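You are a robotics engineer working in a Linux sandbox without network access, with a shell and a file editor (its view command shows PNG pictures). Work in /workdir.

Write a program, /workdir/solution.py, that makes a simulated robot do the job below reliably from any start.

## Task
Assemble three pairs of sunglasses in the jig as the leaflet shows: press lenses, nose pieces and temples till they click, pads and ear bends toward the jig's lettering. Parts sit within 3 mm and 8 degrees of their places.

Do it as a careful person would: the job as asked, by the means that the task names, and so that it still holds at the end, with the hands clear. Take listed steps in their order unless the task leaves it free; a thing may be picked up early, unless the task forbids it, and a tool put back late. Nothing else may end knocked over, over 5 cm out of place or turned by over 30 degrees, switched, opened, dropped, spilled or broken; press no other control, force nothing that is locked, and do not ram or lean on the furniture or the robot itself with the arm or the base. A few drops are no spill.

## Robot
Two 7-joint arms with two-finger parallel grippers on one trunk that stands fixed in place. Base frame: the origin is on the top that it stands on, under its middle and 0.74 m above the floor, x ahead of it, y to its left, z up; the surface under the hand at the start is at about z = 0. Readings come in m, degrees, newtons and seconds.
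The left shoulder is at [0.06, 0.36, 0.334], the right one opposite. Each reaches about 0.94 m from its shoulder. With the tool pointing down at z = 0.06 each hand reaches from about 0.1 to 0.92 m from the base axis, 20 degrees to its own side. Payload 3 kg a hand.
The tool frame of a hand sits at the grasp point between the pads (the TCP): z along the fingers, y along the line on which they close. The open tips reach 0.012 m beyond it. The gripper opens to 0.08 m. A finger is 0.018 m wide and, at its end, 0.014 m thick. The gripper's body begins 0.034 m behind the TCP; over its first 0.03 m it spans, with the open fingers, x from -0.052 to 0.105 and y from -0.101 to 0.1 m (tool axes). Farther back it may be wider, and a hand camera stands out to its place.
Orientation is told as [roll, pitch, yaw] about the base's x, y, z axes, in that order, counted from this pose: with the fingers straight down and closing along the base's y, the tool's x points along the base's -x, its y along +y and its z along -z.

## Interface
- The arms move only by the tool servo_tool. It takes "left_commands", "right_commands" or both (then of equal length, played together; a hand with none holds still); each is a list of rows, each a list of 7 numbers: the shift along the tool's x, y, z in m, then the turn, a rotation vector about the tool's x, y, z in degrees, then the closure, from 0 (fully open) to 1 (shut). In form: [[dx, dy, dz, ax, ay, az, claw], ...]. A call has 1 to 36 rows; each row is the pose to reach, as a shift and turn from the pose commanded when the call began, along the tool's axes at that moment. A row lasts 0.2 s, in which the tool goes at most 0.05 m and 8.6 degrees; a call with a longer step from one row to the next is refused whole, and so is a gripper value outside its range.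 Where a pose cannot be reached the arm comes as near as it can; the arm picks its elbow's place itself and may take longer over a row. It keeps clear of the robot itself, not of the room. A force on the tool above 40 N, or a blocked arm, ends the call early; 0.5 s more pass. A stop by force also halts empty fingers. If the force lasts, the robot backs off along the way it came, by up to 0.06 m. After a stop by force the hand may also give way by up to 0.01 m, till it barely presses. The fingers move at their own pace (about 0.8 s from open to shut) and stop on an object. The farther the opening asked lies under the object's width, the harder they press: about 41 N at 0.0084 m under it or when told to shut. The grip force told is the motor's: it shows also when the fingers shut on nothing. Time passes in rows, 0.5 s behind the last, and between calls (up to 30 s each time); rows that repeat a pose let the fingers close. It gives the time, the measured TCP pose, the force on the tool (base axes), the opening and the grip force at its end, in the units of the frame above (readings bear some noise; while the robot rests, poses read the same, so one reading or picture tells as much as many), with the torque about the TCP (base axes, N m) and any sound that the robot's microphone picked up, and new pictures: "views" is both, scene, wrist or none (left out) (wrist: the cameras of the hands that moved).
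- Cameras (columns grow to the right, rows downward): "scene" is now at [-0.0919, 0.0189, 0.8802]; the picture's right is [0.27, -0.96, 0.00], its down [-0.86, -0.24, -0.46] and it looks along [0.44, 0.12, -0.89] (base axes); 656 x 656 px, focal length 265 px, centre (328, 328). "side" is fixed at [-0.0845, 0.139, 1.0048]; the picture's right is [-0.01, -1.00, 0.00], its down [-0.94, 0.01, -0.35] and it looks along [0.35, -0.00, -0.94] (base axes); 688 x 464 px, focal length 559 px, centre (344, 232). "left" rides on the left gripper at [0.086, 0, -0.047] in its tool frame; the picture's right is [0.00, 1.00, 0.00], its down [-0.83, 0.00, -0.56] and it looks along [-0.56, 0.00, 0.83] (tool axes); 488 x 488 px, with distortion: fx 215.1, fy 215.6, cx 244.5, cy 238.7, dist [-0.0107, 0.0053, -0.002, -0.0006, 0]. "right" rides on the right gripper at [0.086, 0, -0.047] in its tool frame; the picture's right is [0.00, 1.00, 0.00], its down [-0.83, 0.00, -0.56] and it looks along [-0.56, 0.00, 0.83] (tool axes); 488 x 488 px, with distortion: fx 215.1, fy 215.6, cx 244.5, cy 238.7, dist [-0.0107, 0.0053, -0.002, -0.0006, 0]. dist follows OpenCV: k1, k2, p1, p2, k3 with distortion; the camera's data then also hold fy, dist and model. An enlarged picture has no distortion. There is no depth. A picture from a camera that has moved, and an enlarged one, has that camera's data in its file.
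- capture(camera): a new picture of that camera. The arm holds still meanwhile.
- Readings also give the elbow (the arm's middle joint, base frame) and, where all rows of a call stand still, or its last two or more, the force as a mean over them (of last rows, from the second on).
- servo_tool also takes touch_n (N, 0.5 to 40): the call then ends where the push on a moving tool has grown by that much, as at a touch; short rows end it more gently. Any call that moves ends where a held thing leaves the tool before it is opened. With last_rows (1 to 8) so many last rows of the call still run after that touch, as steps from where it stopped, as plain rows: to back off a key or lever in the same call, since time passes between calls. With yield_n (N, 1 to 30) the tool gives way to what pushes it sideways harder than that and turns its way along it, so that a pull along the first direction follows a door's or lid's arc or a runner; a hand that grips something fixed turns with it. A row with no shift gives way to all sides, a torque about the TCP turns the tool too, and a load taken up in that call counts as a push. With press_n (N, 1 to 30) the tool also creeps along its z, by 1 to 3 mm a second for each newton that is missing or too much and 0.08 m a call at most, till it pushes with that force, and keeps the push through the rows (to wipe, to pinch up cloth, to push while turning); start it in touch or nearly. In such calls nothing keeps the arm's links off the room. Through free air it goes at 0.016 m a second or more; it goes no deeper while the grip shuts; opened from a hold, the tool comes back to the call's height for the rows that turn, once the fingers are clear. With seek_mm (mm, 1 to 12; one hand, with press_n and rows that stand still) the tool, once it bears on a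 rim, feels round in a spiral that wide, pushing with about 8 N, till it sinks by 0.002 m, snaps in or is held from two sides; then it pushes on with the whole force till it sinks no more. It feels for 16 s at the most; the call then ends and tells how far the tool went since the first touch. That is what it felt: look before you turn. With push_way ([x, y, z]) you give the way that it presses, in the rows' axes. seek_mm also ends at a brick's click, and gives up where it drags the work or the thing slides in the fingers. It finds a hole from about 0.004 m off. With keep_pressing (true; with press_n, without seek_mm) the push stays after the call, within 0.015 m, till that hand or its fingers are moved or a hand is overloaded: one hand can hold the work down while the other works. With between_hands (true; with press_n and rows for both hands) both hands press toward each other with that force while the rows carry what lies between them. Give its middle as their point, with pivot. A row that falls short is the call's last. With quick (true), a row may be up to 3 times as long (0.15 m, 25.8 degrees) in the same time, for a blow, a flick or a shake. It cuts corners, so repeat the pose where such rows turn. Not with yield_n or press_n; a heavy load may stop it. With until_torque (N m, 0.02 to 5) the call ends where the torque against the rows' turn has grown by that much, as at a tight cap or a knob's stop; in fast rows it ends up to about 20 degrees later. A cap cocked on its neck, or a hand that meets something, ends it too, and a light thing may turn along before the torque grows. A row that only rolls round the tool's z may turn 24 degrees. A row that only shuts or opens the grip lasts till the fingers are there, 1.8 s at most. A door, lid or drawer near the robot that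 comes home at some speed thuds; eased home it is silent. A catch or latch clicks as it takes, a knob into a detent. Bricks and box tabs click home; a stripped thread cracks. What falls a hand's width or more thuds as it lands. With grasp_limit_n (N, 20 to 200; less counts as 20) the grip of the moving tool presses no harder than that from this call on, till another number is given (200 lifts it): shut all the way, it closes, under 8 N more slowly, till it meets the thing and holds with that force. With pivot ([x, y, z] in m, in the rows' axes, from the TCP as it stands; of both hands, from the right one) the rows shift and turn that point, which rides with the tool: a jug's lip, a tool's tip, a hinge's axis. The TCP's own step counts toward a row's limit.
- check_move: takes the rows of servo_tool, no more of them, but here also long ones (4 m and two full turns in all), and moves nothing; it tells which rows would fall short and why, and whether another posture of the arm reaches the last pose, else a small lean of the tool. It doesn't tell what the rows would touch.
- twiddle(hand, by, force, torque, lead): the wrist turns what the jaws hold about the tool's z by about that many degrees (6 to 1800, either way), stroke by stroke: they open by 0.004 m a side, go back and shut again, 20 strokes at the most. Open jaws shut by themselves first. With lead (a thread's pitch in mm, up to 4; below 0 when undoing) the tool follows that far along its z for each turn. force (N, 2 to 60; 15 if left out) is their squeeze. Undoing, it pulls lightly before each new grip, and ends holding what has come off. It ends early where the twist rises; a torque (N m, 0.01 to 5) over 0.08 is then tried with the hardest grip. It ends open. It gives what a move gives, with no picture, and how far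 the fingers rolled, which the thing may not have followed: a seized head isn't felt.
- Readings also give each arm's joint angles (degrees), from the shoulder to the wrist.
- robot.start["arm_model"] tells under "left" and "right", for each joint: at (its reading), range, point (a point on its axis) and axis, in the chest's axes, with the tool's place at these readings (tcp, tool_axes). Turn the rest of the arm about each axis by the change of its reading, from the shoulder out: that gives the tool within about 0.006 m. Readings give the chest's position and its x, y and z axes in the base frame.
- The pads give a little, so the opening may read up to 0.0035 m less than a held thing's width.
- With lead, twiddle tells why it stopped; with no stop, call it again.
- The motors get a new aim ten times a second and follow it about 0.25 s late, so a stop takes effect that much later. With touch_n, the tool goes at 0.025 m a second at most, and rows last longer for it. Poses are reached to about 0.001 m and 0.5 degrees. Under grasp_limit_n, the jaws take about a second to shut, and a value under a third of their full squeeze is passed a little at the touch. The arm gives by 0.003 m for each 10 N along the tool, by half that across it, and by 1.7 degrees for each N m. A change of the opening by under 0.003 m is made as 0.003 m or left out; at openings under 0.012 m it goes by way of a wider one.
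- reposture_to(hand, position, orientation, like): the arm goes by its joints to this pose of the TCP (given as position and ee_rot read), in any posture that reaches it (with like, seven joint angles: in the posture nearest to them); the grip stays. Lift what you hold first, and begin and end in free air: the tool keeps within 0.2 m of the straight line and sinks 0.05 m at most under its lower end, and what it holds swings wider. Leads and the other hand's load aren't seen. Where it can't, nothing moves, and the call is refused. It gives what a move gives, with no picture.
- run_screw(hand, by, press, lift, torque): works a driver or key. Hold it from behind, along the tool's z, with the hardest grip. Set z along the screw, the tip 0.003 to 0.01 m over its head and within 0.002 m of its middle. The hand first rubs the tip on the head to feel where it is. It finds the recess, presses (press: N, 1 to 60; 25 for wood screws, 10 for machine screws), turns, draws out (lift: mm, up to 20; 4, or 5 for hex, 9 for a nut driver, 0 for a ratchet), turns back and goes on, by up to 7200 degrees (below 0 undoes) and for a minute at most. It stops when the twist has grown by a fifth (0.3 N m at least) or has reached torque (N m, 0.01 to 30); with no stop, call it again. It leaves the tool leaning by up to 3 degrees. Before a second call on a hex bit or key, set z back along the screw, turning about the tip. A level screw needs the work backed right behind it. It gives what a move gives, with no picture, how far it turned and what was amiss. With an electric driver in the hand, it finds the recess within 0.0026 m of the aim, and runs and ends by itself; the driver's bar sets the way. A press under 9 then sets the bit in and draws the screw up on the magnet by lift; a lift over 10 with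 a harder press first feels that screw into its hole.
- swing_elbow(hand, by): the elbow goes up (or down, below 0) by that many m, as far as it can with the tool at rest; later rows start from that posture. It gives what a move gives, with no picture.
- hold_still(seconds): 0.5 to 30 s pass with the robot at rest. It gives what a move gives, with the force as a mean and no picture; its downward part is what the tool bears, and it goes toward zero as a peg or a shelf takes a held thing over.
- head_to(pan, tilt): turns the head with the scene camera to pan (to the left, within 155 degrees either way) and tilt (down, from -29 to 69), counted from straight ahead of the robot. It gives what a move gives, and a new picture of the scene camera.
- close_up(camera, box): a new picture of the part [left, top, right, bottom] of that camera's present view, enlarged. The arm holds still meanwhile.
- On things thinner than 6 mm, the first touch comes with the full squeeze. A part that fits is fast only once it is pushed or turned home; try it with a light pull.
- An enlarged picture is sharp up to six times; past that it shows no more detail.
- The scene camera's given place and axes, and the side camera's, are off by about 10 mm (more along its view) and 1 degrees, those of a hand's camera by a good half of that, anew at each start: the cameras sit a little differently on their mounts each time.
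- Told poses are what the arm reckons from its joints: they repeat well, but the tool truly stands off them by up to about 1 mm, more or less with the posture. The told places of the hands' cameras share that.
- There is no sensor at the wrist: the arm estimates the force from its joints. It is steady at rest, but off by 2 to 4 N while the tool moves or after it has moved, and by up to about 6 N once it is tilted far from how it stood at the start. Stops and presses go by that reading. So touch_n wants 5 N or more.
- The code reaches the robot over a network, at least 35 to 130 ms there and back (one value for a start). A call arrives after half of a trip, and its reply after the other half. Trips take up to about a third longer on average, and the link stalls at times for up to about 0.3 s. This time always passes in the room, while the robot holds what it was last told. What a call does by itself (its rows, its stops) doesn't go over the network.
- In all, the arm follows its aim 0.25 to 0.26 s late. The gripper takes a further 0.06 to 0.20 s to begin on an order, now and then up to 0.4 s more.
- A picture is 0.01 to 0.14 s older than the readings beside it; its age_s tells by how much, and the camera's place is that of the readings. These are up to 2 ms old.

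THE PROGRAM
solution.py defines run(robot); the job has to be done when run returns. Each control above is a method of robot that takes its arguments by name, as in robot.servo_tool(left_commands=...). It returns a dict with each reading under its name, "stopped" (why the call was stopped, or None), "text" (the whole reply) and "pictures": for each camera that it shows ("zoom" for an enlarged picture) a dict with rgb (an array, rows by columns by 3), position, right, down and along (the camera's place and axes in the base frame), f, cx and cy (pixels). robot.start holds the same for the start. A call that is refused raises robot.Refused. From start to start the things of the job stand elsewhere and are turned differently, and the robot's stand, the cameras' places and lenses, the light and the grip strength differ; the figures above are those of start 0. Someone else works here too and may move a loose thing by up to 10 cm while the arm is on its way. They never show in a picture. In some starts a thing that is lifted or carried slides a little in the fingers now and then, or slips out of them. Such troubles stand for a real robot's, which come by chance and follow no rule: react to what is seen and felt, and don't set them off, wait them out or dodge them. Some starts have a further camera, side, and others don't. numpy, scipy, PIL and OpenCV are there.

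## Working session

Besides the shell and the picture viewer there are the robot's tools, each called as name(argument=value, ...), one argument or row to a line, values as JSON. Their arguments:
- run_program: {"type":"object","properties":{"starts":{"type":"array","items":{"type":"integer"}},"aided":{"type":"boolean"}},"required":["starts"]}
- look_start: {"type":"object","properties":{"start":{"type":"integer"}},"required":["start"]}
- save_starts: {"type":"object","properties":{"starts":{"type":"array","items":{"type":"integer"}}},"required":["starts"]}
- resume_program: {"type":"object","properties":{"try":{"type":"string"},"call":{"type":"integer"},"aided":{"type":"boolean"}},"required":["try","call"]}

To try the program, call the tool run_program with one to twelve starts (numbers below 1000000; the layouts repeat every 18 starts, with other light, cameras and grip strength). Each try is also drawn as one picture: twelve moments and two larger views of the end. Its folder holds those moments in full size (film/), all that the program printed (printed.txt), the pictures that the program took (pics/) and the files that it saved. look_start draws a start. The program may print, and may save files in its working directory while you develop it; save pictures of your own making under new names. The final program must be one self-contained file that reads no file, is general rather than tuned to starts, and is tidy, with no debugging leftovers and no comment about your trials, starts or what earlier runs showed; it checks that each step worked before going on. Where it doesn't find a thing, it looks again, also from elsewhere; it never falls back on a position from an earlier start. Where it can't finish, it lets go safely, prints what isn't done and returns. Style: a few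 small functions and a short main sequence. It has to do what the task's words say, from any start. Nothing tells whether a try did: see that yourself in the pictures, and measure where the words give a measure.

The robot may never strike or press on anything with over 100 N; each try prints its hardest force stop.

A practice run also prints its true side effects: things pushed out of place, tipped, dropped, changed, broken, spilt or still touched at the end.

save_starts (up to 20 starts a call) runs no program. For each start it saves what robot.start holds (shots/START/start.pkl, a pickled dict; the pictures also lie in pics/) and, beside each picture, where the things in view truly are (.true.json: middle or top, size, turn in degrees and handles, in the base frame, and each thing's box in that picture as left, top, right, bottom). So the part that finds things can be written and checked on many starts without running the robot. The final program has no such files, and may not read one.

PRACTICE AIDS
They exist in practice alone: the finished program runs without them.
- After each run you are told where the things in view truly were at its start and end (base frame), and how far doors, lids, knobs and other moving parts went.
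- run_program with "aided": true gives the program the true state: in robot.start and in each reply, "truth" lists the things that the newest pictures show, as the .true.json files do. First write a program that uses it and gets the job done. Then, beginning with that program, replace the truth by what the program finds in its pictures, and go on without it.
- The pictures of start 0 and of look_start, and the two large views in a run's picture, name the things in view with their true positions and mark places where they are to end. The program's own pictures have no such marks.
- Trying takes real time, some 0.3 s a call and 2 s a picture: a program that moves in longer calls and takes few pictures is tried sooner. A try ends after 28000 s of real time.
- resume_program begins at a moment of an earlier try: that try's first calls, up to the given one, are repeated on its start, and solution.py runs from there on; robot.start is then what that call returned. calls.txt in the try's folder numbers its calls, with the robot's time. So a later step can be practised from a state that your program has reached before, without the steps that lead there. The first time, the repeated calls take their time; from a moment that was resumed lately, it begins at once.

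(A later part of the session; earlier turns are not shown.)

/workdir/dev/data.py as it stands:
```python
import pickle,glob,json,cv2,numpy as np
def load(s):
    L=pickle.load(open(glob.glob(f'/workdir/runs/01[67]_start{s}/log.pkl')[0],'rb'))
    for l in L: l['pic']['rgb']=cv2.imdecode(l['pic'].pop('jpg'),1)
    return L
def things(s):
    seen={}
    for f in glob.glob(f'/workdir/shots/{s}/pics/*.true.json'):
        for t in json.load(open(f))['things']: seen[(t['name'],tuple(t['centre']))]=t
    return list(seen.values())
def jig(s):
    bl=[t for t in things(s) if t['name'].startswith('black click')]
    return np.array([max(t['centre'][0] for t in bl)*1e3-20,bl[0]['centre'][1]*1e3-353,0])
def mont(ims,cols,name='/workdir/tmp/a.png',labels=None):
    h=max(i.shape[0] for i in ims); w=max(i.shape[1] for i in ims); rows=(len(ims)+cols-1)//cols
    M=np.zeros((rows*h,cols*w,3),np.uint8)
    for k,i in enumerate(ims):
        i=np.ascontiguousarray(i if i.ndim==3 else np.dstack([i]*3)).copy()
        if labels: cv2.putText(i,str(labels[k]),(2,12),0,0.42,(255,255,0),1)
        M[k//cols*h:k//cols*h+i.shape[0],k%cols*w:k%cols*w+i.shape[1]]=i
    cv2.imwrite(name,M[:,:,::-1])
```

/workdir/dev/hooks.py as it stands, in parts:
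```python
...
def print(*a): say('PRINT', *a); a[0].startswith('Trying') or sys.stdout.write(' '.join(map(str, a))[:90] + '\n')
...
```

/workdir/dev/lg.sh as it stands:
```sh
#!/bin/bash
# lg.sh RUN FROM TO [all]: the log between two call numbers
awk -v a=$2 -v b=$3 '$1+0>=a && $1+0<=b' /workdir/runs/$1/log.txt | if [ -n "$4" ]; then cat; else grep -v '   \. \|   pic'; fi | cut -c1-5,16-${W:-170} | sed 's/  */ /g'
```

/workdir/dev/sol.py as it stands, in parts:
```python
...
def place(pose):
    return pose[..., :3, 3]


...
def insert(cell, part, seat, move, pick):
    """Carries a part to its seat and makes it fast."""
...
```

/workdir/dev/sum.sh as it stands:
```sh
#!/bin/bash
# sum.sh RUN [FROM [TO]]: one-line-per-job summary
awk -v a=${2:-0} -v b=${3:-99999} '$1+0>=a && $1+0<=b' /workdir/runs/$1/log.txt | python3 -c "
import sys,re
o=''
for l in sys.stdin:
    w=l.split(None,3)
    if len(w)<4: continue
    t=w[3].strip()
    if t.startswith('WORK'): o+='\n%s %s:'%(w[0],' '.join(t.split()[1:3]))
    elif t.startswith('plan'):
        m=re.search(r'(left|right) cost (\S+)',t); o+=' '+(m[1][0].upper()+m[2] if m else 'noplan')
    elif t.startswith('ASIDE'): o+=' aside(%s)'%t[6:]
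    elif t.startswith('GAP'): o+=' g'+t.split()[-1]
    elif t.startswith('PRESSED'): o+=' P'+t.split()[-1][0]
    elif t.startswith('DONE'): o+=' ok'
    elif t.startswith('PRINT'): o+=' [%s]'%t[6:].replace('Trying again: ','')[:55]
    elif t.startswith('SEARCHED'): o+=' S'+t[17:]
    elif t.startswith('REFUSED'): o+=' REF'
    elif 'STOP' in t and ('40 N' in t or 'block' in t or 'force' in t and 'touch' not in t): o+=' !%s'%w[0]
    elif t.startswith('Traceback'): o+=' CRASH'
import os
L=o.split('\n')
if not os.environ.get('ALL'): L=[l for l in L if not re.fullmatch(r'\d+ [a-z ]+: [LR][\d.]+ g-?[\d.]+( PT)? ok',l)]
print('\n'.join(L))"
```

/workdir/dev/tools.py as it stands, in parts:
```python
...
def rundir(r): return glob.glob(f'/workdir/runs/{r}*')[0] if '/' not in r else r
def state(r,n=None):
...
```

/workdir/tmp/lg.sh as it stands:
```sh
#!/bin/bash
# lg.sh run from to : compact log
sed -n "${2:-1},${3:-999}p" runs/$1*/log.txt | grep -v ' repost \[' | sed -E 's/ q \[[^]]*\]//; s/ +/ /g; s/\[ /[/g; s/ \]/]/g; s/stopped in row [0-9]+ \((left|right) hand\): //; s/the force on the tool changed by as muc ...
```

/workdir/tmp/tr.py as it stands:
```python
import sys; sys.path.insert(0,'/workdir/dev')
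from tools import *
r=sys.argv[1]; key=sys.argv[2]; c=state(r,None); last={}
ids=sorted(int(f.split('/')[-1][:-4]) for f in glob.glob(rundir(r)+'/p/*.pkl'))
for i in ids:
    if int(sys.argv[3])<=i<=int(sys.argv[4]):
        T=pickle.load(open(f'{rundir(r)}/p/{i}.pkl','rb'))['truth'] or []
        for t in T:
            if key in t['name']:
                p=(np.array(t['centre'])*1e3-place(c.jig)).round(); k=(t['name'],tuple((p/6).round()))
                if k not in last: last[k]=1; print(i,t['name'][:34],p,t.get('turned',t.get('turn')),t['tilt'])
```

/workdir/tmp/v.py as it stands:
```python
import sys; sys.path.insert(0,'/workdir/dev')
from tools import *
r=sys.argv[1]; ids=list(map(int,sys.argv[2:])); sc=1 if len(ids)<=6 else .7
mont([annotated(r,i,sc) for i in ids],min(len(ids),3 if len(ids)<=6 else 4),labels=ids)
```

```bash
cd /workdir && W=220 dev/lg.sh 033_start39 212 227 all | cut -c1-200 | head -24; echo; W=190 dev/lg.sh 033_start36 129 150 all | grep -v 'pic' | cut -c1-170 | head -34; echo; W=190 dev/lg.sh 033_start36 254 272 all | grep -v 'pic' | cut -c1-170 | head -24
```

```text
 212 pic 60 r
 212 sight cream front [59, 60] 0.54 0.54 0.54 0.53 0.53 0.52 0.45 0.44 0.39 0.38 [-71.6 0.2 12.3][0.5 0.1 0.1] TRUE d[0.6 0.4 0. ] tilt 0
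 212 DONE cream front [-72. 0. 13.][0. 0. 0.]
 212 WORK black front black (72, 0, 13)
 213 . repos r [255.2 37.6 193.2] [ 0 0 90] F [0 0 0] w0.0 q[ 60 -5 4 147 0 37 -26] 
 214 pic 61 r
 215 . repos r [255. 136. 155.5] [ 0 34 90] F [ 0 -2 -1] w0.0 q[ 71 30 1 102 -10 81 -13] 
 216 pic 62 r
 216 sight black front [61, 62] 0.40 0.40 0.40 0.38 0.34 0.30 0.30 0.29 0.29 0.28 [-104.8 103.7 5.6][ -0.1 -15.9 -89.7] TRUE d[0.5 0.7 0.1] tilt 16
 216 plan black front right cost 0.0 open 52 pick [-104.8 107.3 18.5][ 0.1 15.9 90.3]
 217 . repos r [261. 28. 59.1] [ 0 16 90] F [ 0 0 -1] w0.0 q[ 64 19 0 139 -12 37 -16] 
 218 . servo r [261. 28.1 58.9] [ 0 16 90] F [ 0 0 -1] w52.0 
 219 pic 63 r
 219 fit black front [63] [-104.6 103.3 5.5][ -0.1 -15.9 -89.8] d [ 0.3 0.2 -0.5 0. 0.1 -0.1] sup 0.56
 220 . servo r [261.2 27. 59.1] [ 0 16 90] F [ 0 -1 0] w52.0 
 221 . servo r {'touch_n': 8} [260.9 27.1 37.1] [ 0 16 90] F [ 0 -2 0] w52.0 
 222 . servo r {'touch_n': 6} [261.2 27.5 19.1] [ 0 16 90] F [ 0 -1 0] w52.0 
 223 . servo r {'grasp_limit_n': 22} [261.2 27.6 19.1] [ 0 16 90] F [ 1 -1 0] w22.3 
 224 . servo r [261. 27.5 59.9] [ 0 16 90] F [ 0 -1 1] w18.4 
 224 PRINT Trying again: a black front slipped out of the fingers.
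 225 . servo r [260.7 27.5 79.2] [ 0 16 90] F [ 0 -1 -1] w18.4 
 226 . repos r [308.7 58.4 320.5] [ 0 17 90] F [ 0 -1 -1] w18.4 q[ 59 -1 3 119 -8 77 -25] 
 227 pic 64 r

 129 sight black front [44, 45] 0.39 0.39 0.39 0.38 0.37 0.35 0.34 0.34 0.33 0.32 [122.6 145.6 4.8][ 1.2 -11.2 -178.6] TRUE d[-0.3 0.4 0.4] tilt 12
 129 SEARCHED missing []
 129 WORK cream front cream (-72, 0, 13)
 130 . repos l [386.6 -25.8 211.9] [ 0 0 -90] F [ 0 -3 1] w80.0 q[ 39 3 11 135 -1 43 -40] 
 132 . repos l [497.6 155.6 473.4] [ 2 1 -45] F [-2 -2 0] w80.0 q[ 20 -14 5 113 0 81 -20] 
 133 . repos l [350.2 359.6 700. ] [0 0 0] F [-2 0 1] w80.0 q[ 0 -31 0 92 0 119 0] 
 134 . repos r [ 489.5 -151.1 442.6] [0 0 0] F [ 0 -1 0] w80.0 q[ 24 -15 1 119 0 76 26] 
 135 . repos r [341.3 -3. 166.5] [0 0 0] F [ 0 -1 3] w80.0 q[ 45 1 6 146 0 33 52] 
 136 sight cream front [46, 47] 0.56 0.55 0.55 0.55 0.55 0.55 0.39 0.38 0.38 0.37 [ 20.4 -26. 12.2][-0.3 0.1 54.1] TRUE d[ 0.1 -0.2 -0.2] tilt 0
 137 . repos r [384.6 -6. 67.1] [ 0 0 54] F [-1 0 3] w80.0 q[ 46 19 1 140 -2 21 -5] 
 138 . servo r [384.6 -6. 67.2] [ 0 0 54] F [-1 0 3] w52.1 
 139 fit cream front [48] [ 18.6 -23.8 13.6][-0.1 0.2 55.9] d [0.8 2.7 0.3 0.3 0.1 1.9] sup 0.07
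 139 PRINT Trying again: a cream front is no longer where it was.
 140 . servo r [384.8 -6. 87.4] [ 0 0 54] F [-1 -1 1] w52.1 
 141 . repos r [390.6 7.8 191.8] [ 0 8 49] F [ 0 -1 0] w52.1 q[ 46 7 2 131 -1 51 -1] 
 142 . repos r [364.5 -2.6 316.9] [ 0 17 45] F [-1 -2 1] w52.1 q[ 45 -2 4 121 1 78 4] 
 143 sight cream front [49] 0.50 0.49 0.40 0.36 [-1.8 -3.5 12.1][-0.2 -1.9 54.3] TRUE d[-0.2 0.1 -0.2] tilt 0
 143 SEARCHED missing []
 143 WORK cream front cream (-72, 0, 13)
 144 . repos r [377.2 32.4 198.8] [ 0 0 45] F [ 0 -2 2] w52.1 q[ 46 4 5 135 0 41 6] 
 146 . repos r [421.5 78.4 179.1] [ 0 17 45] F [-1 -1 1] w52.1 q[ 48 23 2 108 1 66 5] 
 147 . repos r [445.6 100.6 155.7] [ 0 34 45] F [-2 -2 0] w52.1 q[48 42 2 80 1 91 4] 
 148 sight cream front [50, 51] 0.51 0.51 0.51 0.51 0.51 0.51 0.40 0.40 0.36 0.35 [-1.8 -3.8 12.2][ 0.1 -0.2 54.3] TRUE d[-0. -0. -0.1] tilt 0
 149 . repos r [417.4 75.5 93.5] [ 1 17 49] F [0 0 1] w52.1 q[ 48 31 3 110 0 56 1] 
 150 . repos r [363.1 16.1 66.8] [ 0 0 54] F [ 1 -1 2] w52.1 q[ 50 19 1 140 -1 20 -2] 

 254 SEARCHED missing ['cream front']
 254 WORK red front red (0, 0, 13)
 255 . repos l [375.9 138.9 215.9] [ 0 0 -135] F [0 0 0] w80.0 q[ 35 -17 0 157 0 40 -100] 
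 257 . repos l [466.4 231.8 463.2] [ 0 0 -67] F [-2 -1 0] w80.0 q[ 18 -24 0 124 0 80 -50] 
 258 . repos l [350.1 360.6 700. ] [0 0 0] F [ 0 -2 -1] w80.0 q[ 0 -31 0 92 0 119 0] 
 259 . repos r [514.7 -88.6 470.4] [0 0 0] F [ 1 -1 2] w22.6 q[ 30 -6 1 105 0 81 31] 
 260 . repos r [346.4 155.7 170.4] [0 0 0] F [ 0 -1 2] w22.6 q[ 60 19 1 118 -1 42 61] 
 261 sight red front [85, 86] 0.42 0.42 0.42 0.42 0.28 0.25 0.25 0.24 0.24 0.21 [ 22.3 133.8 16.6][-0.3 20.5 5.9] TRUE d[-0.7 -0.2 0.9] tilt 21
 262 . repos r [392.2 153.9 69.2] [ 0 20 6] F [-1 -1 0] w22.6 q[ 52 39 2 100 16 56 37] 
 263 . servo r [392.2 153.9 69.4] [ 0 21 6] F [-1 0 0] w51.5 
 264 fit red front [87] [ 22.4 134. 16.4][-0.1 20.6 6.1] d [0.1 0.2 0.1 0.1 0.2 0.2] sup 0.53
 265 . servo r [392.2 153.9 69.4] [ 0 21 6] F [-1 0 0] w51.5 
 266 . servo r {'touch_n': 8} [392. 154.3 48. ] [ 0 21 6] F [0 0 4] w51.5 
 267 . servo r {'touch_n': 6} [392.3 154.5 48.1] [ 0 21 6] F [0 0 1] w51.5 STOP l changed by as much as was asked; the commanded pose now lies on the row's line, as far a
 268 . servo r [392.2 154.6 48. ] [ 0 21 6] F [0 0 0] w51.5 
 269 . servo r [392.2 154.6 48. ] [ 0 21 6] F [0 0 1] w51.5 
 270 . servo r [391.9 154.2 68.8] [ 0 21 6] F [0 0 2] w51.5 
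 270 PRINT Trying again: the fingers missed a red front.
 271 . servo r [392. 154.1 88.2] [ 0 21 6] F [-2 1 -2] w51.5 
 271 WORK red front red (0, 0, 13)
 272 . repos r [410.6 155.2 202.2] [0 0 0] F [ 0 -1 1] w51.5 q[ 55 21 0 110 0 49 56] 
```

```bash
cd /workdir && W=200 dev/lg.sh 033_start40 369 421 all | grep -v 'pic' | cut -c1-175 | grep -v 'repos' | head -50; python tmp/tr.py 033_start40 'brown' 60 400
```

```text
 369 . servo l [292.7 -13. 72.8] [ 0 0 -90] F [ 0 0 -2] w0.0 
 369 PRESSED blue lens True
 369 DONE blue lens [-72. -33. 15.6][0. 0. 0.]
 369 WORK blue lens cream (-72, 33, 15.6)
 377 sight blue lens [98, 99, 98, 99] 0.43 0.42 0.42 0.42 0.41 0.40 0.40 0.40 0.39 0.39 0.39 0.39 0.39 0.39 0.39 0.39 0.39 0.39 0.39 0.39 0.39 0.39 0.39 0.38 0.37 0.36 0.36 0.
 380 . servo r [327.8 -74.9 63.2] [ -3 18 148] F [-1 -1 2] w46.2 
 381 fit blue lens [100] [-33.9 -96.7 8.1][ 1.5 -2.7 59.2] d [-0.6 0.9 -0.8 -0.2 -0. 0.3] sup 0.89
 382 . servo r [326.6 -75.2 63.4] [ -3 18 148] F [ 0 -1 2] w46.2 
 383 . servo r {'touch_n': 8} [326.4 -74.7 39.3] [ -3 18 148] F [-1 2 1] w46.2 
 384 . servo r {'touch_n': 6} [326.5 -74.6 23.2] [ -3 18 148] F [-1 -1 1] w46.2 STOP l changed by as much as was asked; the commanded pose now lies on the row's line, as far a
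 385 . servo r {'grasp_limit_n': 22} [325.9 -74.6 25.2] [ -3 18 148] F [-2 -1 9] w0.0 
 386 . servo r [325.6 -74.8 25.6] [ -3 18 148] F [-2 0 1] w46.2 
 387 . servo r [326.3 -74.8 61. ] [ -3 18 148] F [-1 1 0] w46.2 
 387 PRINT Trying again: the fingers missed a blue lens.
 388 . servo r [326.2 -75.2 81.6] [ -3 18 148] F [-1 -1 1] w46.2 
 388 WORK blue lens cream (-72, 33, 15.6)
 397 sight blue lens [101, 102, 101, 102] 0.78 0.78 0.78 0.78 0.78 0.78 0.78 0.78 0.78 0.78 0.78 0.77 0.77 0.77 0.77 0.77 0.77 0.77 0.77 0.77 0.77 0.77 0.77 0.77 0.77 0.71 0.7
 399 . servo l [337.1 -75. 63.4] [ 0 10 -10] F [0 2 1] w45.9 
 400 fit blue lens [103] [-24.2 -95.5 8.1][ 0.3 -0.4 80.4] d [ 0.1 0.3 -1.7 0.2 0. 0.3] sup 0.83
 401 . servo l [337.1 -75. 63.4] [ 0 10 -10] F [0 2 1] w45.9 
 402 . servo l {'touch_n': 8} [336.9 -75.5 38.6] [ 0 10 -10] F [1 0 0] w45.9 
 403 . servo l {'touch_n': 6} [337.3 -75.6 26.1] [ 0 10 -10] F [-1 0 3] w45.9 STOP l changed by as much as was asked; the commanded pose now lies on the row's line, as far alo
 404 . servo l [337.3 -75.6 26.1] [ 0 10 -10] F [-1 0 2] w45.6 
 405 . servo l [337.3 -75.6 26.1] [ 0 10 -10] F [-1 0 2] w45.9 
 406 . servo l [337. -75.1 63.4] [ 0 10 -10] F [ 0 0 -1] w45.9 
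 406 PRINT Trying again: the fingers missed a blue lens.
 407 . servo l [336.9 -75.1 83.3] [ 0 10 -10] F [-1 1 -1] w45.9 
 407 WORK blue lens cream (-72, 33, 15.6)
 411 sight blue lens [104, 105, 104, 105] 0.80 0.79 0.79 0.79 0.79 0.79 0.79 0.79 0.79 0.79 0.79 0.79 0.79 0.79 0.79 0.79 0.79 0.79 0.79 0.79 0.79 0.79 0.79 0.78 0.78 0.78 0.6
 414 fit blue lens [106] [-22.2 -97. 7.8][-0.6 -1.2 80.7] d [-1.5 -0.9 -1.2 0.3 0.1 0.1] sup 0.85
 415 . servo l [337.4 -76.5 62.8] [ -1 10 170] F [0 0 1] w45.9 
 416 . servo l {'touch_n': 8} [338. -76.6 38.6] [ -1 10 170] F [ 1 -1 3] w45.9 
 417 . servo l {'touch_n': 6} [338. -76.7 23.6] [ -1 10 170] F [0 0 3] w45.9 STOP l changed by as much as was asked; the commanded pose now lies on the row's line, as far alon
 418 . servo l [338. -76.7 23.6] [ -1 10 170] F [0 0 3] w45.6 
 419 . servo l [338. -76.7 23.6] [ -1 10 170] F [0 0 3] w45.6 
 420 . servo l [337.6 -76.3 63.2] [ -1 10 170] F [ 1 0 -2] w45.9 
 420 PRINT Trying again: the fingers missed a blue lens.
 421 . servo l [337.9 -76.6 82.9] [ -1 10 170] F [ 0 0 -2] w45.9 
 421 WORK brown lens red (0, -33, 15.6)
60 round brown lens [  72. -160.   23.] None 0
60 round brown lens [  72. -232.   23.] None 0
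113 round brown lens [  1. -33.  18.] None 173
126 round brown lens [145.  93. 554.] None 17
128 round brown lens [146.  92. 554.] None 23
133 round brown lens [-164.  100.   47.] None 3
135 round brown lens [-164.  100.    1.] None 0
138 round brown lens [ 0. 33. 59.] None 1
140 round brown lens [ 0. 33. 15.] None 0
```

```bash
cd /workdir && grep 'pic' runs/033_start40/log.txt | awk '$1>=986 && $1<=996' | head -3; W=200 dev/lg.sh 033_start40 986 996 | cut -c1-60,150-260 | head; grep 'sight brown' runs/033_start40/log.txt | awk '$1>=986 && $1<=1010' | sed 's/\( 0\.[0-9][0-9]\)\{3,\}/ /' | cut -c1-220; python tmp/v.py 033_start40 98 101 103 113 114 115
```

```text
 988  1935  573    pic 248 r
 994  1945  573    pic 249 l
 986 PRESSED blue lens True
 986 DONE blue lens [-72. 33. 15.6][0. 0. 0.]
 986 WORK brown lens red (0, -33, 15.6)
 994 sight brown lens [248, 249, 248, 249] 0.55 0.55 0.55 0..54 0.54 0.54 0.54 0.44 0.40 0.40 0.39
 994 plan brown lens None
 994 ASIDE brown lens
 994 plan brown lens None
 994 ASIDE NUDGE
 994 PRINT Trying again: a brown lens cannot be moved from w
 995 WORK brown lens red (0, -33, 15.6)
 994  1945  583   sight brown lens [248, 249, 248, 249]  [  2.2 -33.2  17.8][ 1.  -8.8  2.7] TRUE d[ 0.  -0.5 -0.3] tilt 172
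 999  1979  623   sight brown lens [250, 251, 250, 251]  [  3.4 -32.6  17. ][-0.9 -8.2  1.2] TRUE d[ 1.2  0.1 -1.1] tilt 172
```

View /workdir/tmp/a.png

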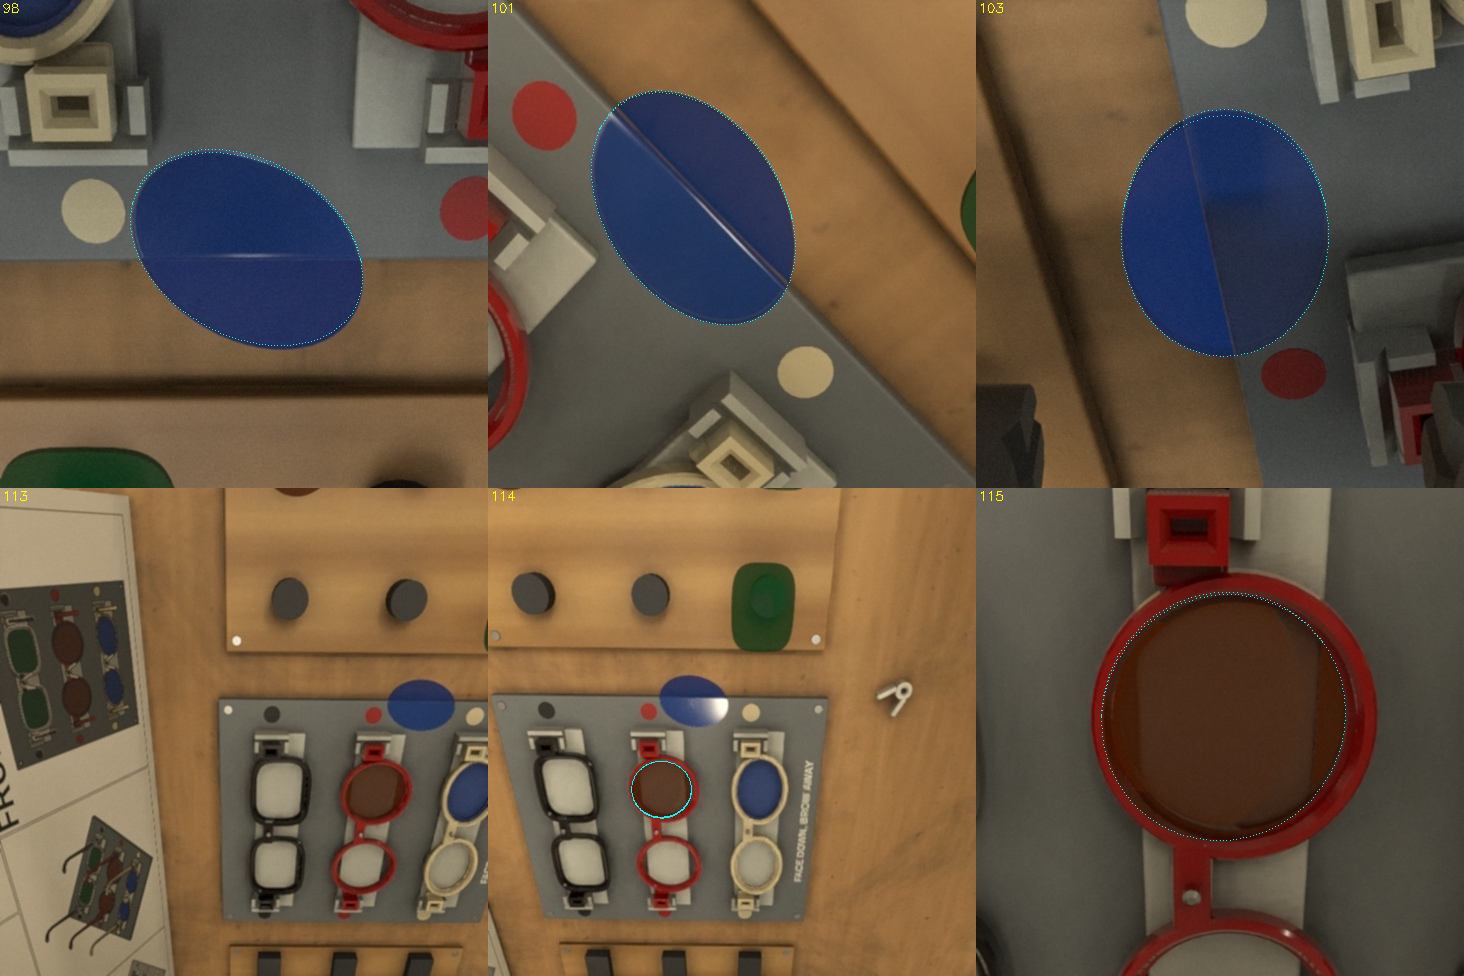

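```bash
cd /workdir && cat > dev/sg.sh <<'E'
#!/bin/bash
# sg.sh RUN FROM TO: sightings and events only, short
awk -v a=$2 -v b=$3 '$1+0>=a && $1+0<=b' /workdir/runs/$1/log.txt | grep 'sight\|PRINT\|WORK\|plan\|ASIDE\|GAP\|PRESSED\|SEARCHED' | cut -c1-5,16- | sed 's/\( 0\.[0-9][0-9]\)\( 0\.[0-9][0-9]\)*/\1/; s/  */ /g; s/Trying again: //' | cut -c1-150
E
chmod +x dev/sg.sh; dev/sg.sh 033_start42 372 451; dev/sg.sh 033_start42 607 740
```

```text
 372 sight green lens [90] 0.53 [ 35.9 -64.4 10.8][ 0.8 1.5 22.5] TRUE d[-0.7 0.9 -7.5] tilt 19
 372 SEARCHED missing []
 372 WORK blue lens cream (-72, -33, 15.6)
 383 sight blue lens [91, 92] 0.51 [ 235.1 -339.5 -2.1][-2.6 -0.8 0.1] TRUE d[-0.1 0.1 -3.4] tilt 180
 383 PRINT a blue lens is no longer where it was.
 386 sight blue lens [93] 0.83 [ 234.3 -340.2 -2.4][ 0.1 -1.6 0.2] TRUE d[-1. -0.5 -3.7] tilt 180
 386 SEARCHED missing []
 386 WORK blue lens cream (-72, -33, 15.6)
 391 sight blue lens [94, 95] 0.80 [ -0.6 -232.3 23.7][ 0.1 0.4 -0.2] TRUE d[-1. -0. 0.5] tilt 0
 391 plan blue lens right cost 0.0 open 46 pick [ -0.5 -232.3 35.4][ 0.4 -0.1 89.8]
 409 GAP blue lens 3.9
 423 PRESSED blue lens True
 423 WORK blue lens cream (-72, 33, 15.6)
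 434 sight blue lens [99, 100] 0.50 [ 235.2 -339.5 -2. ][ 2.7 1.1 179.2] TRUE d[ 0. 0.1 -3.2] tilt 180
 434 PRINT a blue lens is no longer where it was.
 437 sight blue lens [101] 0.84 [ 234.6 -340.2 -2.7][ 1. 3.5 179.9] TRUE d[-0.6 -0.6 -4. ] tilt 180
 437 SEARCHED missing []
 437 WORK blue lens cream (-72, 33, 15.6)
 441 sight blue lens [102, 103] 0.68 [ 234.3 -339.8 -1.9][ -0.3 3.9 -179.3] TRUE d[-0.9 -0.1 -3.1] tilt 180
 441 PRINT a blue lens is no longer where it was.
 444 sight blue lens [104] 0.84 [ 234.3 -340.2 -2. ][ 0.2 -1.6 0.2] TRUE d[-0.9 -0.6 -3.2] tilt 180
 444 SEARCHED missing []
 444 WORK blue lens cream (-72, 33, 15.6)
 448 sight blue lens [105, 106] 0.62 [ 234.4 -339.7 -2.1][ 0.6 3.6 -179.7] TRUE d[-0.8 -0.1 -3.3] tilt 180
 448 PRINT a blue lens is no longer where it was.
 451 sight blue lens [107] 0.83 [ 234.5 -339.8 -2.3][ 0.1 -1.8 0.4] TRUE d[-0.7 -0.2 -3.6] tilt 180
 451 SEARCHED missing []
 451 WORK brown lens red (0, 33, 15.6)
 607 PRESSED green lens True
 607 WORK blue lens cream (-72, 33, 15.6)
 618 sight blue lens [136, 137] 0.56 [ 235. -339.3 -2.4][-0.5 -1.4 2.2] 
 618 PRINT a blue lens is no longer where it was.
 621 sight blue lens [138] 0.79 [ 234.4 -340.2 -2.1][ 0. -1.5 0. ] 
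 621 SEARCHED missing []
 621 WORK blue lens cream (-72, 33, 15.6)
 625 sight blue lens [139, 140] 0.82 [ 234.1 -340. -0.8][ 0.4 -0.2 0.9] 
 625 plan blue lens right cost 0.0 open 46 pick [ 234. -340.1 12.2][-0.2 -0.4 90.9]
 633 PRINT a blue lens is no longer where it was.
 636 sight blue lens [142] 0.81 [ 198.9 -397.2 -2.6][ 0.6 -0.2 5.4] 
 636 SEARCHED missing []
 636 WORK blue lens cream (-72, 33, 15.6)
 645 sight blue lens [143, 144] 0.63 [ 197.7 -398.1 0.5][ 0.2 -0.3 5.8] 
 645 plan blue lens left cost 0.0 open 46 pick [ 197.6 -398.1 12.7][ 0.3 0.2 -84.2]
 669 ASIDE side flipped
 669 PRINT a blue lens cannot be set down as it is held.
 676 sight blue lens [153] 0.83 [ 260.3 -361.6 0.6][ -0.9 -0.3 118. ] 
 676 SEARCHED missing []
 676 WORK brown lens red (0, -33, 15.6)
 685 sight green lens [154, 155, 154, 155] 0.46 [ 37.5 -68.9 16.2][-6.9 14.7 24.2] 
 685 ASIDE green lens
 685 plan green lens None
 685 ASIDE NUDGE
 685 PRINT a green lens cannot be moved from where it lies.
 686 WORK green lens black (72, -33, 15.6)
 694 sight green lens [156, 157, 156, 157] 0.30 [ 37.2 -69.1 15.8][-7.5 16.6 23.7] 
 694 PRINT a green lens is no longer where it was.
 697 sight green lens [158] 0.45 [ 38.8 -68.3 11.4][-5.9 12.9 25.9] 
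 702 sight green lens [159, 160, 159, 160] 0.43 [ 37.8 -68.3 17.2][-7. 15.5 24.2] 
 702 SEARCHED missing []
 702 WORK green lens black (72, -33, 15.6)
 707 sight green lens [161, 162, 161, 162] 0.56 [ 37.9 -68.7 16.6][-5.3 14.5 25.1] 
 707 plan green lens None
 712 sight nose piece [163, 164] 0.33 [ 41.7 -86.3 12.6][ -0.5 -0.7 110.3] 
 712 ASIDE nose piece
 712 plan nose piece right cost 4.1 open 28 rough pick [ 46.3 -98.8 24.2][ 0. 12. 109.9]
 725 GAP nose piece 0.2
 729 WORK green lens black (72, -33, 15.6)
 736 sight green lens [167, 168, 167, 168] 0.56 [ 41.2 -72.3 12.5][ 4.7 -15. 15.1] 
 736 plan green lens None
 736 ASIDE green lens
 736 plan green lens None
 736 ASIDE NUDGE
```

```bash
cd /workdir && for n in $(grep 'slipped' runs/033_start42/log.txt | awk '{print $1}'); do W=230 dev/lg.sh 033_start42 $((n-5)) $n all | grep -v 'pic\|sight' | cut -c1-190; echo; done
```

```text
 355 . servo l [419.5 10.9 479.9] [-90 0 0] F [0 0 4] w59.5 
 356 . servo l [420.1 70.6 480.1] [-90 0 0] F [-2 -1 2] w59.5 
 357 . repos l [397.9 104.1 559.6] [-66 -8 -20] F [-1 -1 2] w59.5 q[ 13 -29 -2 130 65 90 -21] 
 358 . repos l [387.5 208.4 612.4] [-33 -2 -22] F [-1 -1 1] w59.5 q[ 6 -30 -1 111 33 105 -10] 
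 359 . repos l [350.5 360.3 699.7] [0 0 0] F [-1 0 2] w59.5 q[ 0 -31 0 92 0 119 0] 
 359 PASSED [ 0.3 0. -0.1 0. 0. 0. ] w 36.8
 359 put [-165. -140. 16.5][ 0. -0. 45.] goal [-165. -140. 2.][180. 0. 135.]
 360 . repos r [326.1 20.2 265.5] [ 11 48 -51] F [ 4 0 -1] w21.4 q[ 41 -11 2 148 70 50 48] heard: thud | stopped (right hand): the held thing left the tool; the commanded pose is now the mea
 360 PRINT spoil a green lens slipped out of the fingers

 520 . servo l {'touch_n': 6} [147.9 69.9 13.4] [ 0 0 -21] F [0 0 3] w52.5 
 521 . servo l {'grasp_limit_n': 22} [147.9 69.9 13.4] [ 0 0 -21] F [ 0 -1 2] w43.8 
 522 . servo l [148.1 70.2 53.4] [ 0 -1 -21] F [-1 -2 0] w43.8 
 522 ASIDE RELAY
 523 . repos l [287. 104.2 116.2] [ 4 6 22] F [-1 0 0] w43.8 q[ 38 -5 11 163 11 28 60] 
 524 . repos l [339.1 83.4 231.7] [-9 38 48] F [-1 1 1] w43.8 q[ 28 -17 4 156 54 52 44] 
 525 . repos l [348.3 75.3 257.9] [-15 43 48] F [0 0 1] w31.7 q[ 27 -19 3 155 61 55 42] heard: thud | stopped (left hand): the held thing left the tool; the commanded pose is now the measure
 525 PRINT Trying again: a brown lens slipped out of the fingers.

 899 . servo r {'grasp_limit_n': 22} [ 575.7 -190. 13.1] [ 0 -1 28] F [3 0 1] w32.6 
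 900 . servo r [ 575.5 -189.5 52.8] [ 0 -1 28] F [ 2 0 -1] w32.6 
 901 . repos r [ 575.6 -188.4 319.9] [ 0 -1 28] F [2 0 0] w32.6 q[ 34 0 -16 121 1 58 -10] 
 902 . repos r [ 523.8 -292.4 530.2] [ 3 -1 14] F [ 2 -1 1] w32.6 q[ 18 -16 -9 107 0 88 -5] 
 903 . repos r [ 350.3 -359.7 699.1] [0 0 0] F [3 0 0] w32.6 q[ -1 -31 0 92 0 119 0] 
 904 . repos r [ 500. -156.9 666.8] [10 -9 68] F [ 3 -2 1] w28.8 q[ 16 -2 2 70 15 113 -46] 
 904 PRINT Trying again: a blue lens slipped out of the fingers.

1124 . servo r [ 549.2 -168.8 55.2] [-4 8 45] F [ 2 -1 1] w45.4 
1125 . servo r {'touch_n': 8} [ 549.5 -168.6 33.4] [-4 8 45] F [2 1 2] w45.4 
1126 . servo r {'touch_n': 6} [ 549.9 -168.7 16.1] [-3 8 45] F [ 3 -1 1] w45.4 
1127 . servo r {'grasp_limit_n': 22} [ 549.8 -168.7 15.9] [-3 8 45] F [ 3 -1 1] w33.0 
1128 . servo r [ 549.6 -168.2 55.8] [-3 8 45] F [2 2 0] w33.0 
1128 put [-72. 33.4 34. ][ 0. 10. 90.] goal [-72. 33. 15.6][0. 0. 0.]
1129 . repos r [ 549.7 -168.8 230.9] [-4 8 45] F [2 1 0] w21.1 q[ 21 6 2 125 -8 54 -17] heard: thud | stopped (right hand): the held thing left the tool; the commanded pose is now the measur
1129 PRINT Trying again: a blue lens slipped out of the fingers.

1367 . servo l {'touch_n': 8} [ 550.3 -209.4 29. ] [0 0 2] F [ 1 -1 1] w46.1 
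1368 . servo l {'touch_n': 6} [ 550.4 -210. 11.9] [0 0 2] F [-1 1 3] w46.1 STOP l changed by as much as was asked; the commanded pose now lies on the row's line, as far along as the tool got
1369 . servo l {'grasp_limit_n': 22} [ 550.3 -210.1 11.9] [0 0 2] F [-2 0 2] w32.6 
1370 . servo l [ 550. -209.6 53.7] [0 0 2] F [0 0 0] w32.6 
1371 . repos l [ 550. -209.2 161.1] [0 0 2] F [ 0 -1 0] w32.6 q[49 48 0 71 0 61 52] 
1372 . repos l [ 556.9 -205.5 181.1] [0 2 6] F [0 1 3] w20.8 q[48 47 0 69 1 64 54] heard: thud | stopped (left hand): the held thing left the tool; the commanded pose is now the measured one
1372 PRINT Trying again: a blue lens slipped out of the fingers.
```

```bash
cd /workdir && dev/sg.sh 033_start42 736 742 | head -3; dev/sg.sh 033_start42 848 874;  dev/sg.sh 033_start42 996 1012; dev/sg.sh 033_start42 1085 1109; grep 'sight green' runs/033_start42/log.txt | awk '$1==864 || $1==1002' | cut -c1-70
```

```text
 736 sight green lens [167, 168, 167, 168] 0.56 [ 41.2 -72.3 12.5][ 4.7 -15. 15.1] 
 736 plan green lens None
 736 ASIDE green lens
 848 PRESSED brown lens True
 848 WORK green lens black (72, -33, 15.6)
 856 sight green lens [188, 189, 188, 189] 0.04 [ 58.2 -86.4 -3.7][ 37.3 -48.3 53.4] TRUE d[ 16.7 -10.1 -14. ] tilt 9
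 856 PRINT a green lens is no longer where it was.
 859 sight green lens [190] 0.70 [ 41.1 -76.8 6.5][-0.8 -0.7 10.9] TRUE d[-0.5 -0.5 -3.7] tilt 9
 859 SEARCHED missing []
 859 WORK green lens black (72, -33, 15.6)
 864 sight green lens [191, 192, 191, 192] 0.56 [ 41. -76.9 10.3][ 1.4 -8. 11.7] TRUE d[-0.6 -0.6 0.1] tilt 9
 864 plan green lens None
 864 ASIDE green lens
 864 plan green lens None
 864 ASIDE NUDGE
 864 PRINT a green lens cannot be moved from where it lies.
 865 WORK green lens black (72, -33, 15.6)
 873 sight green lens [193, 194, 193, 194] 0.42 [ 41.1 -76.6 10.4][ 0.5 -8.9 11.7] TRUE d[-0.5 -0.3 0.2] tilt 9
 873 plan green lens None
 873 ASIDE green lens
 873 plan green lens None
 873 ASIDE NUDGE
 873 PRINT a green lens cannot be moved from where it lies.
 874 WORK blue lens cream (-72, 33, 15.6)
 996 WORK green lens black (72, -33, 15.6)
1002 sight green lens [221, 222, 221, 222] 0.61 [ 40.9 -76.1 10.1][ 1. -7.4 11.8] TRUE d[-0.7 0.2 -0.1] tilt 9
1002 plan green lens None
1002 ASIDE green lens
1002 plan green lens None
1002 ASIDE NUDGE
1002 PRINT a green lens cannot be moved from where it lies.
1003 WORK green lens black (72, -33, 15.6)
1011 sight green lens [223, 224, 223, 224] 0.54 [ 40.8 -76.4 10.4][ 0.1 -8.4 11.9] TRUE d[-0.7 -0. 0.2] tilt 9
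1011 plan green lens None
1011 ASIDE green lens
1011 plan green lens None
1011 ASIDE NUDGE
1011 PRINT a green lens cannot be moved from where it lies.
1012 WORK green lens black (72, -33, 15.6)
1091 sight green lens [253, 254, 253, 254] 0.54 [ 40.6 -76.7 10.1][ -0.9 -10. 12.4] TRUE d[-1. -0.4 -0.1] tilt 9
1091 plan green lens None
1091 ASIDE green lens
1091 plan green lens left cost 5.5 open 58 rough pick [ 41.6 -76.7 24.2][-0. 24. -0.1]
1105 GAP green lens 0.5
1109 WORK blue lens cream (-72, 33, 15.6)
 864  1648  381   sight green lens [191, 192, 191, 192] 0.56 0.56 0.56
1002  1930  469   sight green lens [221, 222, 221, 222] 0.61 0.61 0.61
```

```bash
cd /workdir && python tmp/v.py 033_start42 154 167 188 189 191 221
```

```text
(no output)
```

View /workdir/tmp/a.png

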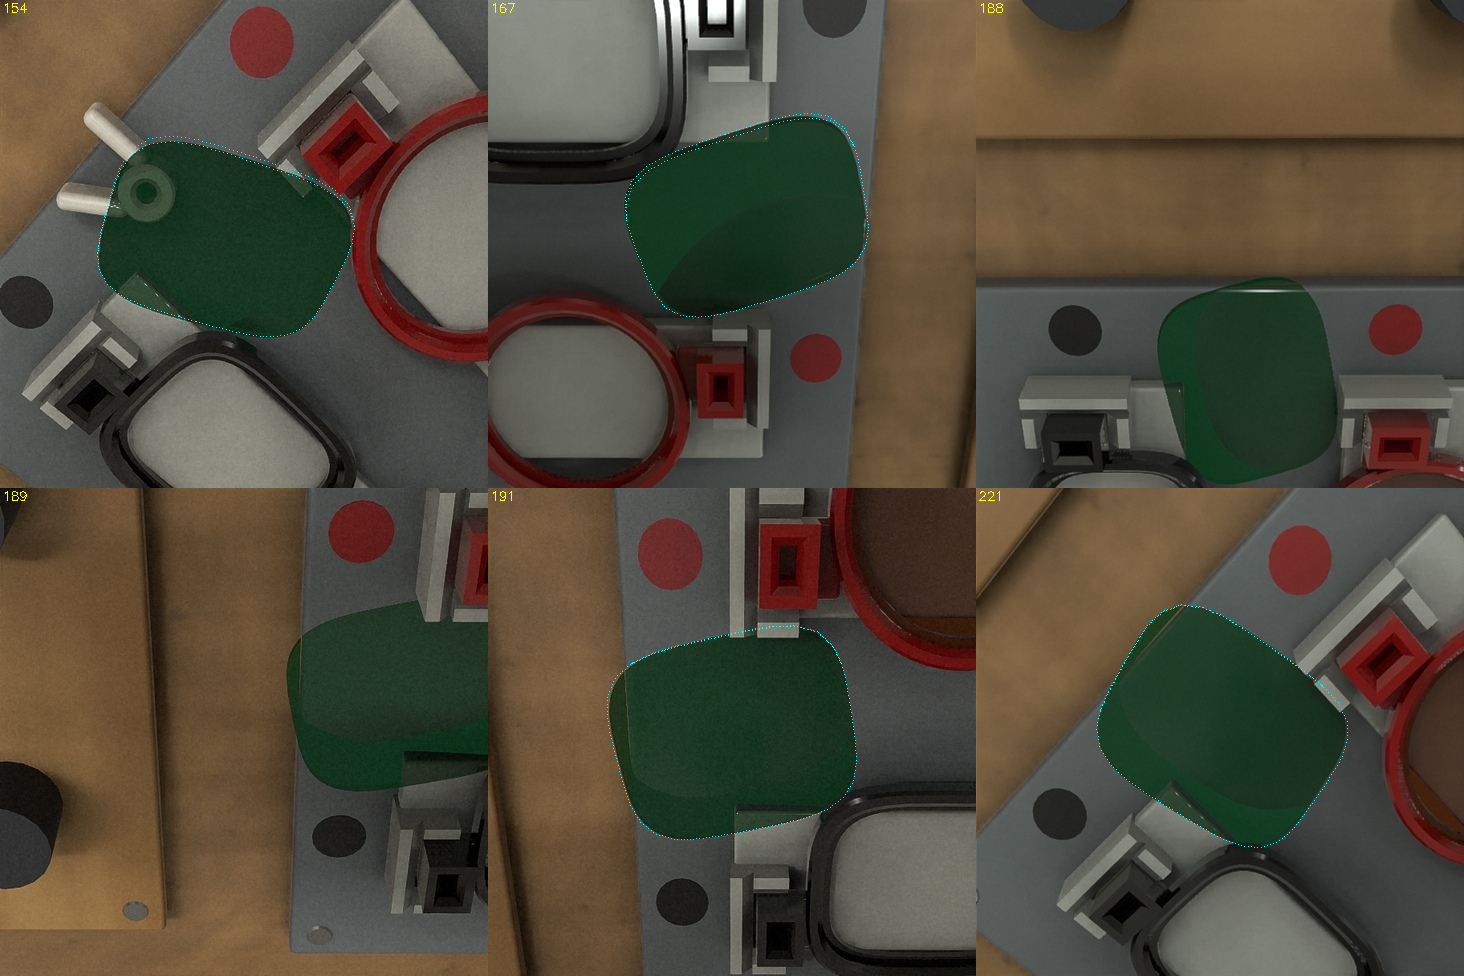

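```bash
cd /workdir && dev/sum.sh 033_start49 | cut -c1-200; dev/sum.sh 033_start55 | cut -c1-200; W=200 dev/lg.sh 033_start49 811 835 all | grep -v 'pic\|sight' | cut -c1-150 | head -16; python tmp/tr.py 033_start49 nose 60 400 | tail -12; grep -n 'HOLD nose\|fit nose' runs/033_start49/log.txt | cut -c1-150 | tail -14
```

```text
 S[]
174 red front: aside(cream front) R0.0 g-0.3
198 red front: R0.0 [a red front slipped out of the fingers.] S['red front']
307 cream front: aside(nose piece) L0.2 g0.5
333 cream front: R0.0 g3.3 g3.8 [a cream front does not go down.] g7.2
382 cream front: [a cream front is no longer where it was.] S[]
422 cream front:
541 brown lens: R0.0 g3.5 !576 PT ok
723 nose piece: noplan aside(nose piece) R3.4 g0.6
811 cream temple: L0.5 [no camera can be brought to a place.] g23.2
834 cream temple: R0.5 [a cream temple is no longer where it was.] S[]
865 cream temple: REF noplan aside(cream temple) noplan aside(NUDGE) REF
998 cream temple: R4.5 aside(RELAY) [a cream temple has turned in the fingers.] g2.1
1045 cream temple: noplan aside(cream temple) noplan aside(NUDGE) !1059
1060 cream temple: [a cream temple is no longer where it was.] S[]
1084 cream temple: L5.5 aside(RELAY) g1.5 ok [All three pairs are assembled.]
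 S[]
127 cream front: noplan aside(cream front) noplan aside(NUDGE)
142 cream front: L3.5 [a cream front slipped out of the fingers.] S[]
172 cream front: L3.5 REF REF REF [the left arm found no way.] g0.0
221 black front: R0.0 [a black front slipped out of the fingers.] S[]
368 blue lens: L0.0 g4.0 !404 PT ok
442 brown lens: L0.0 g4.3 !475 PT ok
476 green lens: L0.0 g4.1 !507 PT ok
707 red temple: R0.2 REF g-0.3 ok
785 black temple: R0.2 g0.5 ok [All three pairs are assembled.]
 811 . servo l [296.8 152.9 177.2] [ 0 10 0] F [ 0 0 -1] w0.0 
 811 DONE cream temple [-64. -66.5 25.4][ 0. 0. -0.]
 811 WORK cream temple cream (-64, 66.5, 25.4)
 812 . repos l [443.8 325.9 172.5] [ 4 6 -44] F [ 0 -2 0] w0.0 q[ 6 -10 0 157 -12 36 -27] 
 813 . repos l [465.6 565.2 159.6] [ 0 17 -90] F [1 0 0] w0.0 q[ -9 1 -17 149 -35 27 -85] 
 814 . servo l [465.7 564.9 159.6] [ 0 17 -90] F [1 0 1] w22.1 
 815 fit cream temple [178] [100.9 335.9 13. ][ 0.9 -3.2 -93.6] d [-0.2 0.6 0. 0.5 -0.2 -3.4] sup 0.58
 816 . servo l [465.9 565.5 159.7] [ 1 17 -93] F [ 0 -1 1] w22.1 
 817 . servo l {'touch_n': 8} [466.5 565.1 137.9] [ 1 17 -93] F [0 1 2] w22.1 
 818 . servo l {'touch_n': 6} [466.2 565.1 119.9] [ 1 17 -93] F [0 1 1] w22.1 
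 819 . servo l {'grasp_limit_n': 200} [465.9 565.1 119.7] [ 1 17 -93] F [-1 1 1] w4.5 
 820 . servo l [465.9 565.8 159.8] [ 1 17 -93] F [1 0 0] w4.5 
 820 put [-66.8 66.5 137.4][-0. 20. -0.] goal [-64. 66.5 25.4][ 0. 0. -0.]
 821 . repos l [412.5 408.7 170.9] [ 0 10 -45] F [1 0 0] w4.5 q[ 0 -13 -6 159 -14 41 -39] 
 822 . repos l [298.9 286.8 177.1] [ 0 20 0] F [ 1 -1 2] w4.5 q[ 13 -26 1 168 6 58 10] 
 823 fit JIG [179] [-0.1 0.6 0.7][-0. -0.1 -0.3] d [-0.1 0.6 0.7 -0. -0.1 -0.3] sup 0.52
60 nose piece [-94. -60.  17.] None 17
60 nose piece [-164. -204.    5.] None 0
93 nose piece [-166. -299.   50.] None 1
95 nose piece [-164. -299.    5.] None 0
158 nose piece [-70.   1.  69.] None 1
160 nose piece [-70.  -0.  24.] None 0
163 nose piece [ 2. -0. 69.] None 1
165 nose piece [ 1. -0. 24.] None 0
427: 326   632  149  HOLD nose piece [ 1.6  0.6  0.1  0.1 -1.  -0.3]
893: 664  1221  210   fit nose piece [157] [-160.9 -198.9    4.9][-0.1  0.3 74.8] d [-0.6 -0.7 -0.1 -0.3 -0.4 -0. ] sup 0.65
904: 672  1234  210   fit nose piece [159] [-62.9  -0.1  68.9][-0.3 -1.5 -0.9] d [ 0.1 -0.  -0.2 -0.2 -1.2 -0.8] sup 0.46
905: 672  1234  210   fit nose piece [159] [-63.5   0.4  69.4][ 2.7 -1.6  2.4] d [-0.5  0.4  0.3  2.8 -1.3  2.5] sup 0.40
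906: 672  1234  210  HOLD nose piece [-0.2 -0.1 -0.4  0.2  1.2 -0.8]
938: 697  1278  215   fit nose piece [162] [-156.4 -299.5    5. ][0.7 0.2 0.2] d [ 0.7 -0.4  0.1  0.3 -0.3  0.3] sup 0.67
950: 706  1293  215   fit nose piece [164] [ 9.3 -0.3 69.2][-0.7 -0.4 -0.1] d [ 0.8 -0.5  0.6 -0.5 -0.5  0. ] sup 0.47
951: 706  1293  215   fit nose piece [164] [ 9.2 -0.4 69.4][-2.1 -0.7 -1.3] d [ 0.6 -0.7  0.7 -2.  -0.7 -1.1] sup 0.41
952: 706  1293  215  HOLD nose piece [ 0.6  0.6  0.5 -0.7  0.3  0. ]
985: 730  1340  223   fit nose piece [167] [ 129.8 -136.2    5.3][  1.3  -0.1 -75.9] d [ 0.1 -0.2  0.4  0.5 -0.2  0.2] sup 0.57
1021: 759  1392  228   fit nose piece [171] [-169.7 -179.     5. ][  1.    1.7 179.3] d [-0.1 -0.4 -0.   0.1 -0.4 -1.1] sup 0.68
1035: 770  1412  228   fit nose piece [173] [80.8 -0.1 69.5][-1.1 -3.2 -0.7] d [ 1.  -0.1  1.1 -1.1 -3.2 -1.2] sup 0.58
1036: 770  1412  229   fit nose piece [173] [81.3 -0.4 69.9][-1.9 -3.1 -0.8] d [ 1.5 -0.4  1.4 -1.9 -3.1 -1.2] sup 0.58
1037: 770  1412  229  HOLD nose piece [-0.4  0.4  0.5  0.1 -3.4 -1.2]
```

```bash
cd /workdir && python - <<'E'
import sys; sys.path.insert(0,'/workdir/dev')
from tools import *
for r in ['033_start49','033_start41','033_start55','030_start43','030_start52','025_start12','025_start24','025_start25','025_start35','024_start19','024_start21']:
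    d=rundir(r); ids=sorted(int(f.split('/')[-1][:-4]) for f in glob.glob(d+'/p/*.pkl')); last={}; J=place(state(r).jig); o=''
    for i in ids[len(ids)//2:]:
        for t in pickle.load(open(f'{d}/p/{i}.pkl','rb'))['truth'] or []:
            if 'nose' in t['name']:
                p=np.array(t['centre'])*1e3-J
                if abs(p[1])<5 and p[2]<80:
                    y=[v for k,v in t.items() if 'turn' in k or 'yaw' in k][0]; k=round(p[0]/72); v=(y,round(p[2]))
                    if last.get(k)!=v: last[k]=v; o+=' %d:%d/%s/z%d'%(i,k,y,v[1])
    print(r,o)
E
```

```text
033_start49  158:-1/-90.0/z69 160:-1/-90.0/z24 163:0/-90.0/z69 165:0/-100.0/z24
033_start41  122:-1/-90.0/z69 124:-1/-92.0/z24 127:0/-89.0/z69 129:0/-91.0/z24 152:0/-90.0/z24 156:0/-91.0/z24
033_start55  115:-1/-90.0/z69 117:-1/-91.0/z24 120:0/-87.0/z69 122:0/-90.0/z24 135:-1/-92.0/z24 143:0/-91.0/z24
030_start43  142:-1/-90.0/z69 143:-1/-90.0/z68 144:-1/-90.0/z23 152:1/-89.0/z69 154:1/-92.0/z23
030_start52  147:-1/-89.0/z69 149:-1/-91.0/z24 163:1/-88.0/z68 165:1/-88.0/z24
025_start12  140:-1/-90.0/z69 142:-1/-91.0/z24 145:0/-89.0/z70 147:0/-90.0/z24
025_start24  137:-1/-91.0/z71 139:-1/-91.0/z24 155:1/-90.0/z69 157:1/-91.0/z24
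025_start25  142:-1/-89.0/z68 144:-1/-87.0/z24 152:1/-89.0/z68 154:1/-90.0/z24
025_start35  135:-1/91.0/z68 137:-1/93.0/z24 164:1/-92.0/z69 166:1/-93.0/z70 175:-1/-89.0/z71 177:-1/-90.0/z24 186:1/-90.0/z69 188:1/-91.0/z24
024_start19  101:-1/-91.0/z67 103:-1/-90.0/z24 106:0/-89.0/z68 108:0/-90.0/z24 125:0/-89.0/z24 129:0/-90.0/z24
024_start21  103:0/-89.0/z68 105:0/-90.0/z24 108:1/-88.0/z68 110:1/-90.0/z24 122:0/-89.0/z24 126:0/-90.0/z24 130:1/-91.0/z24
```

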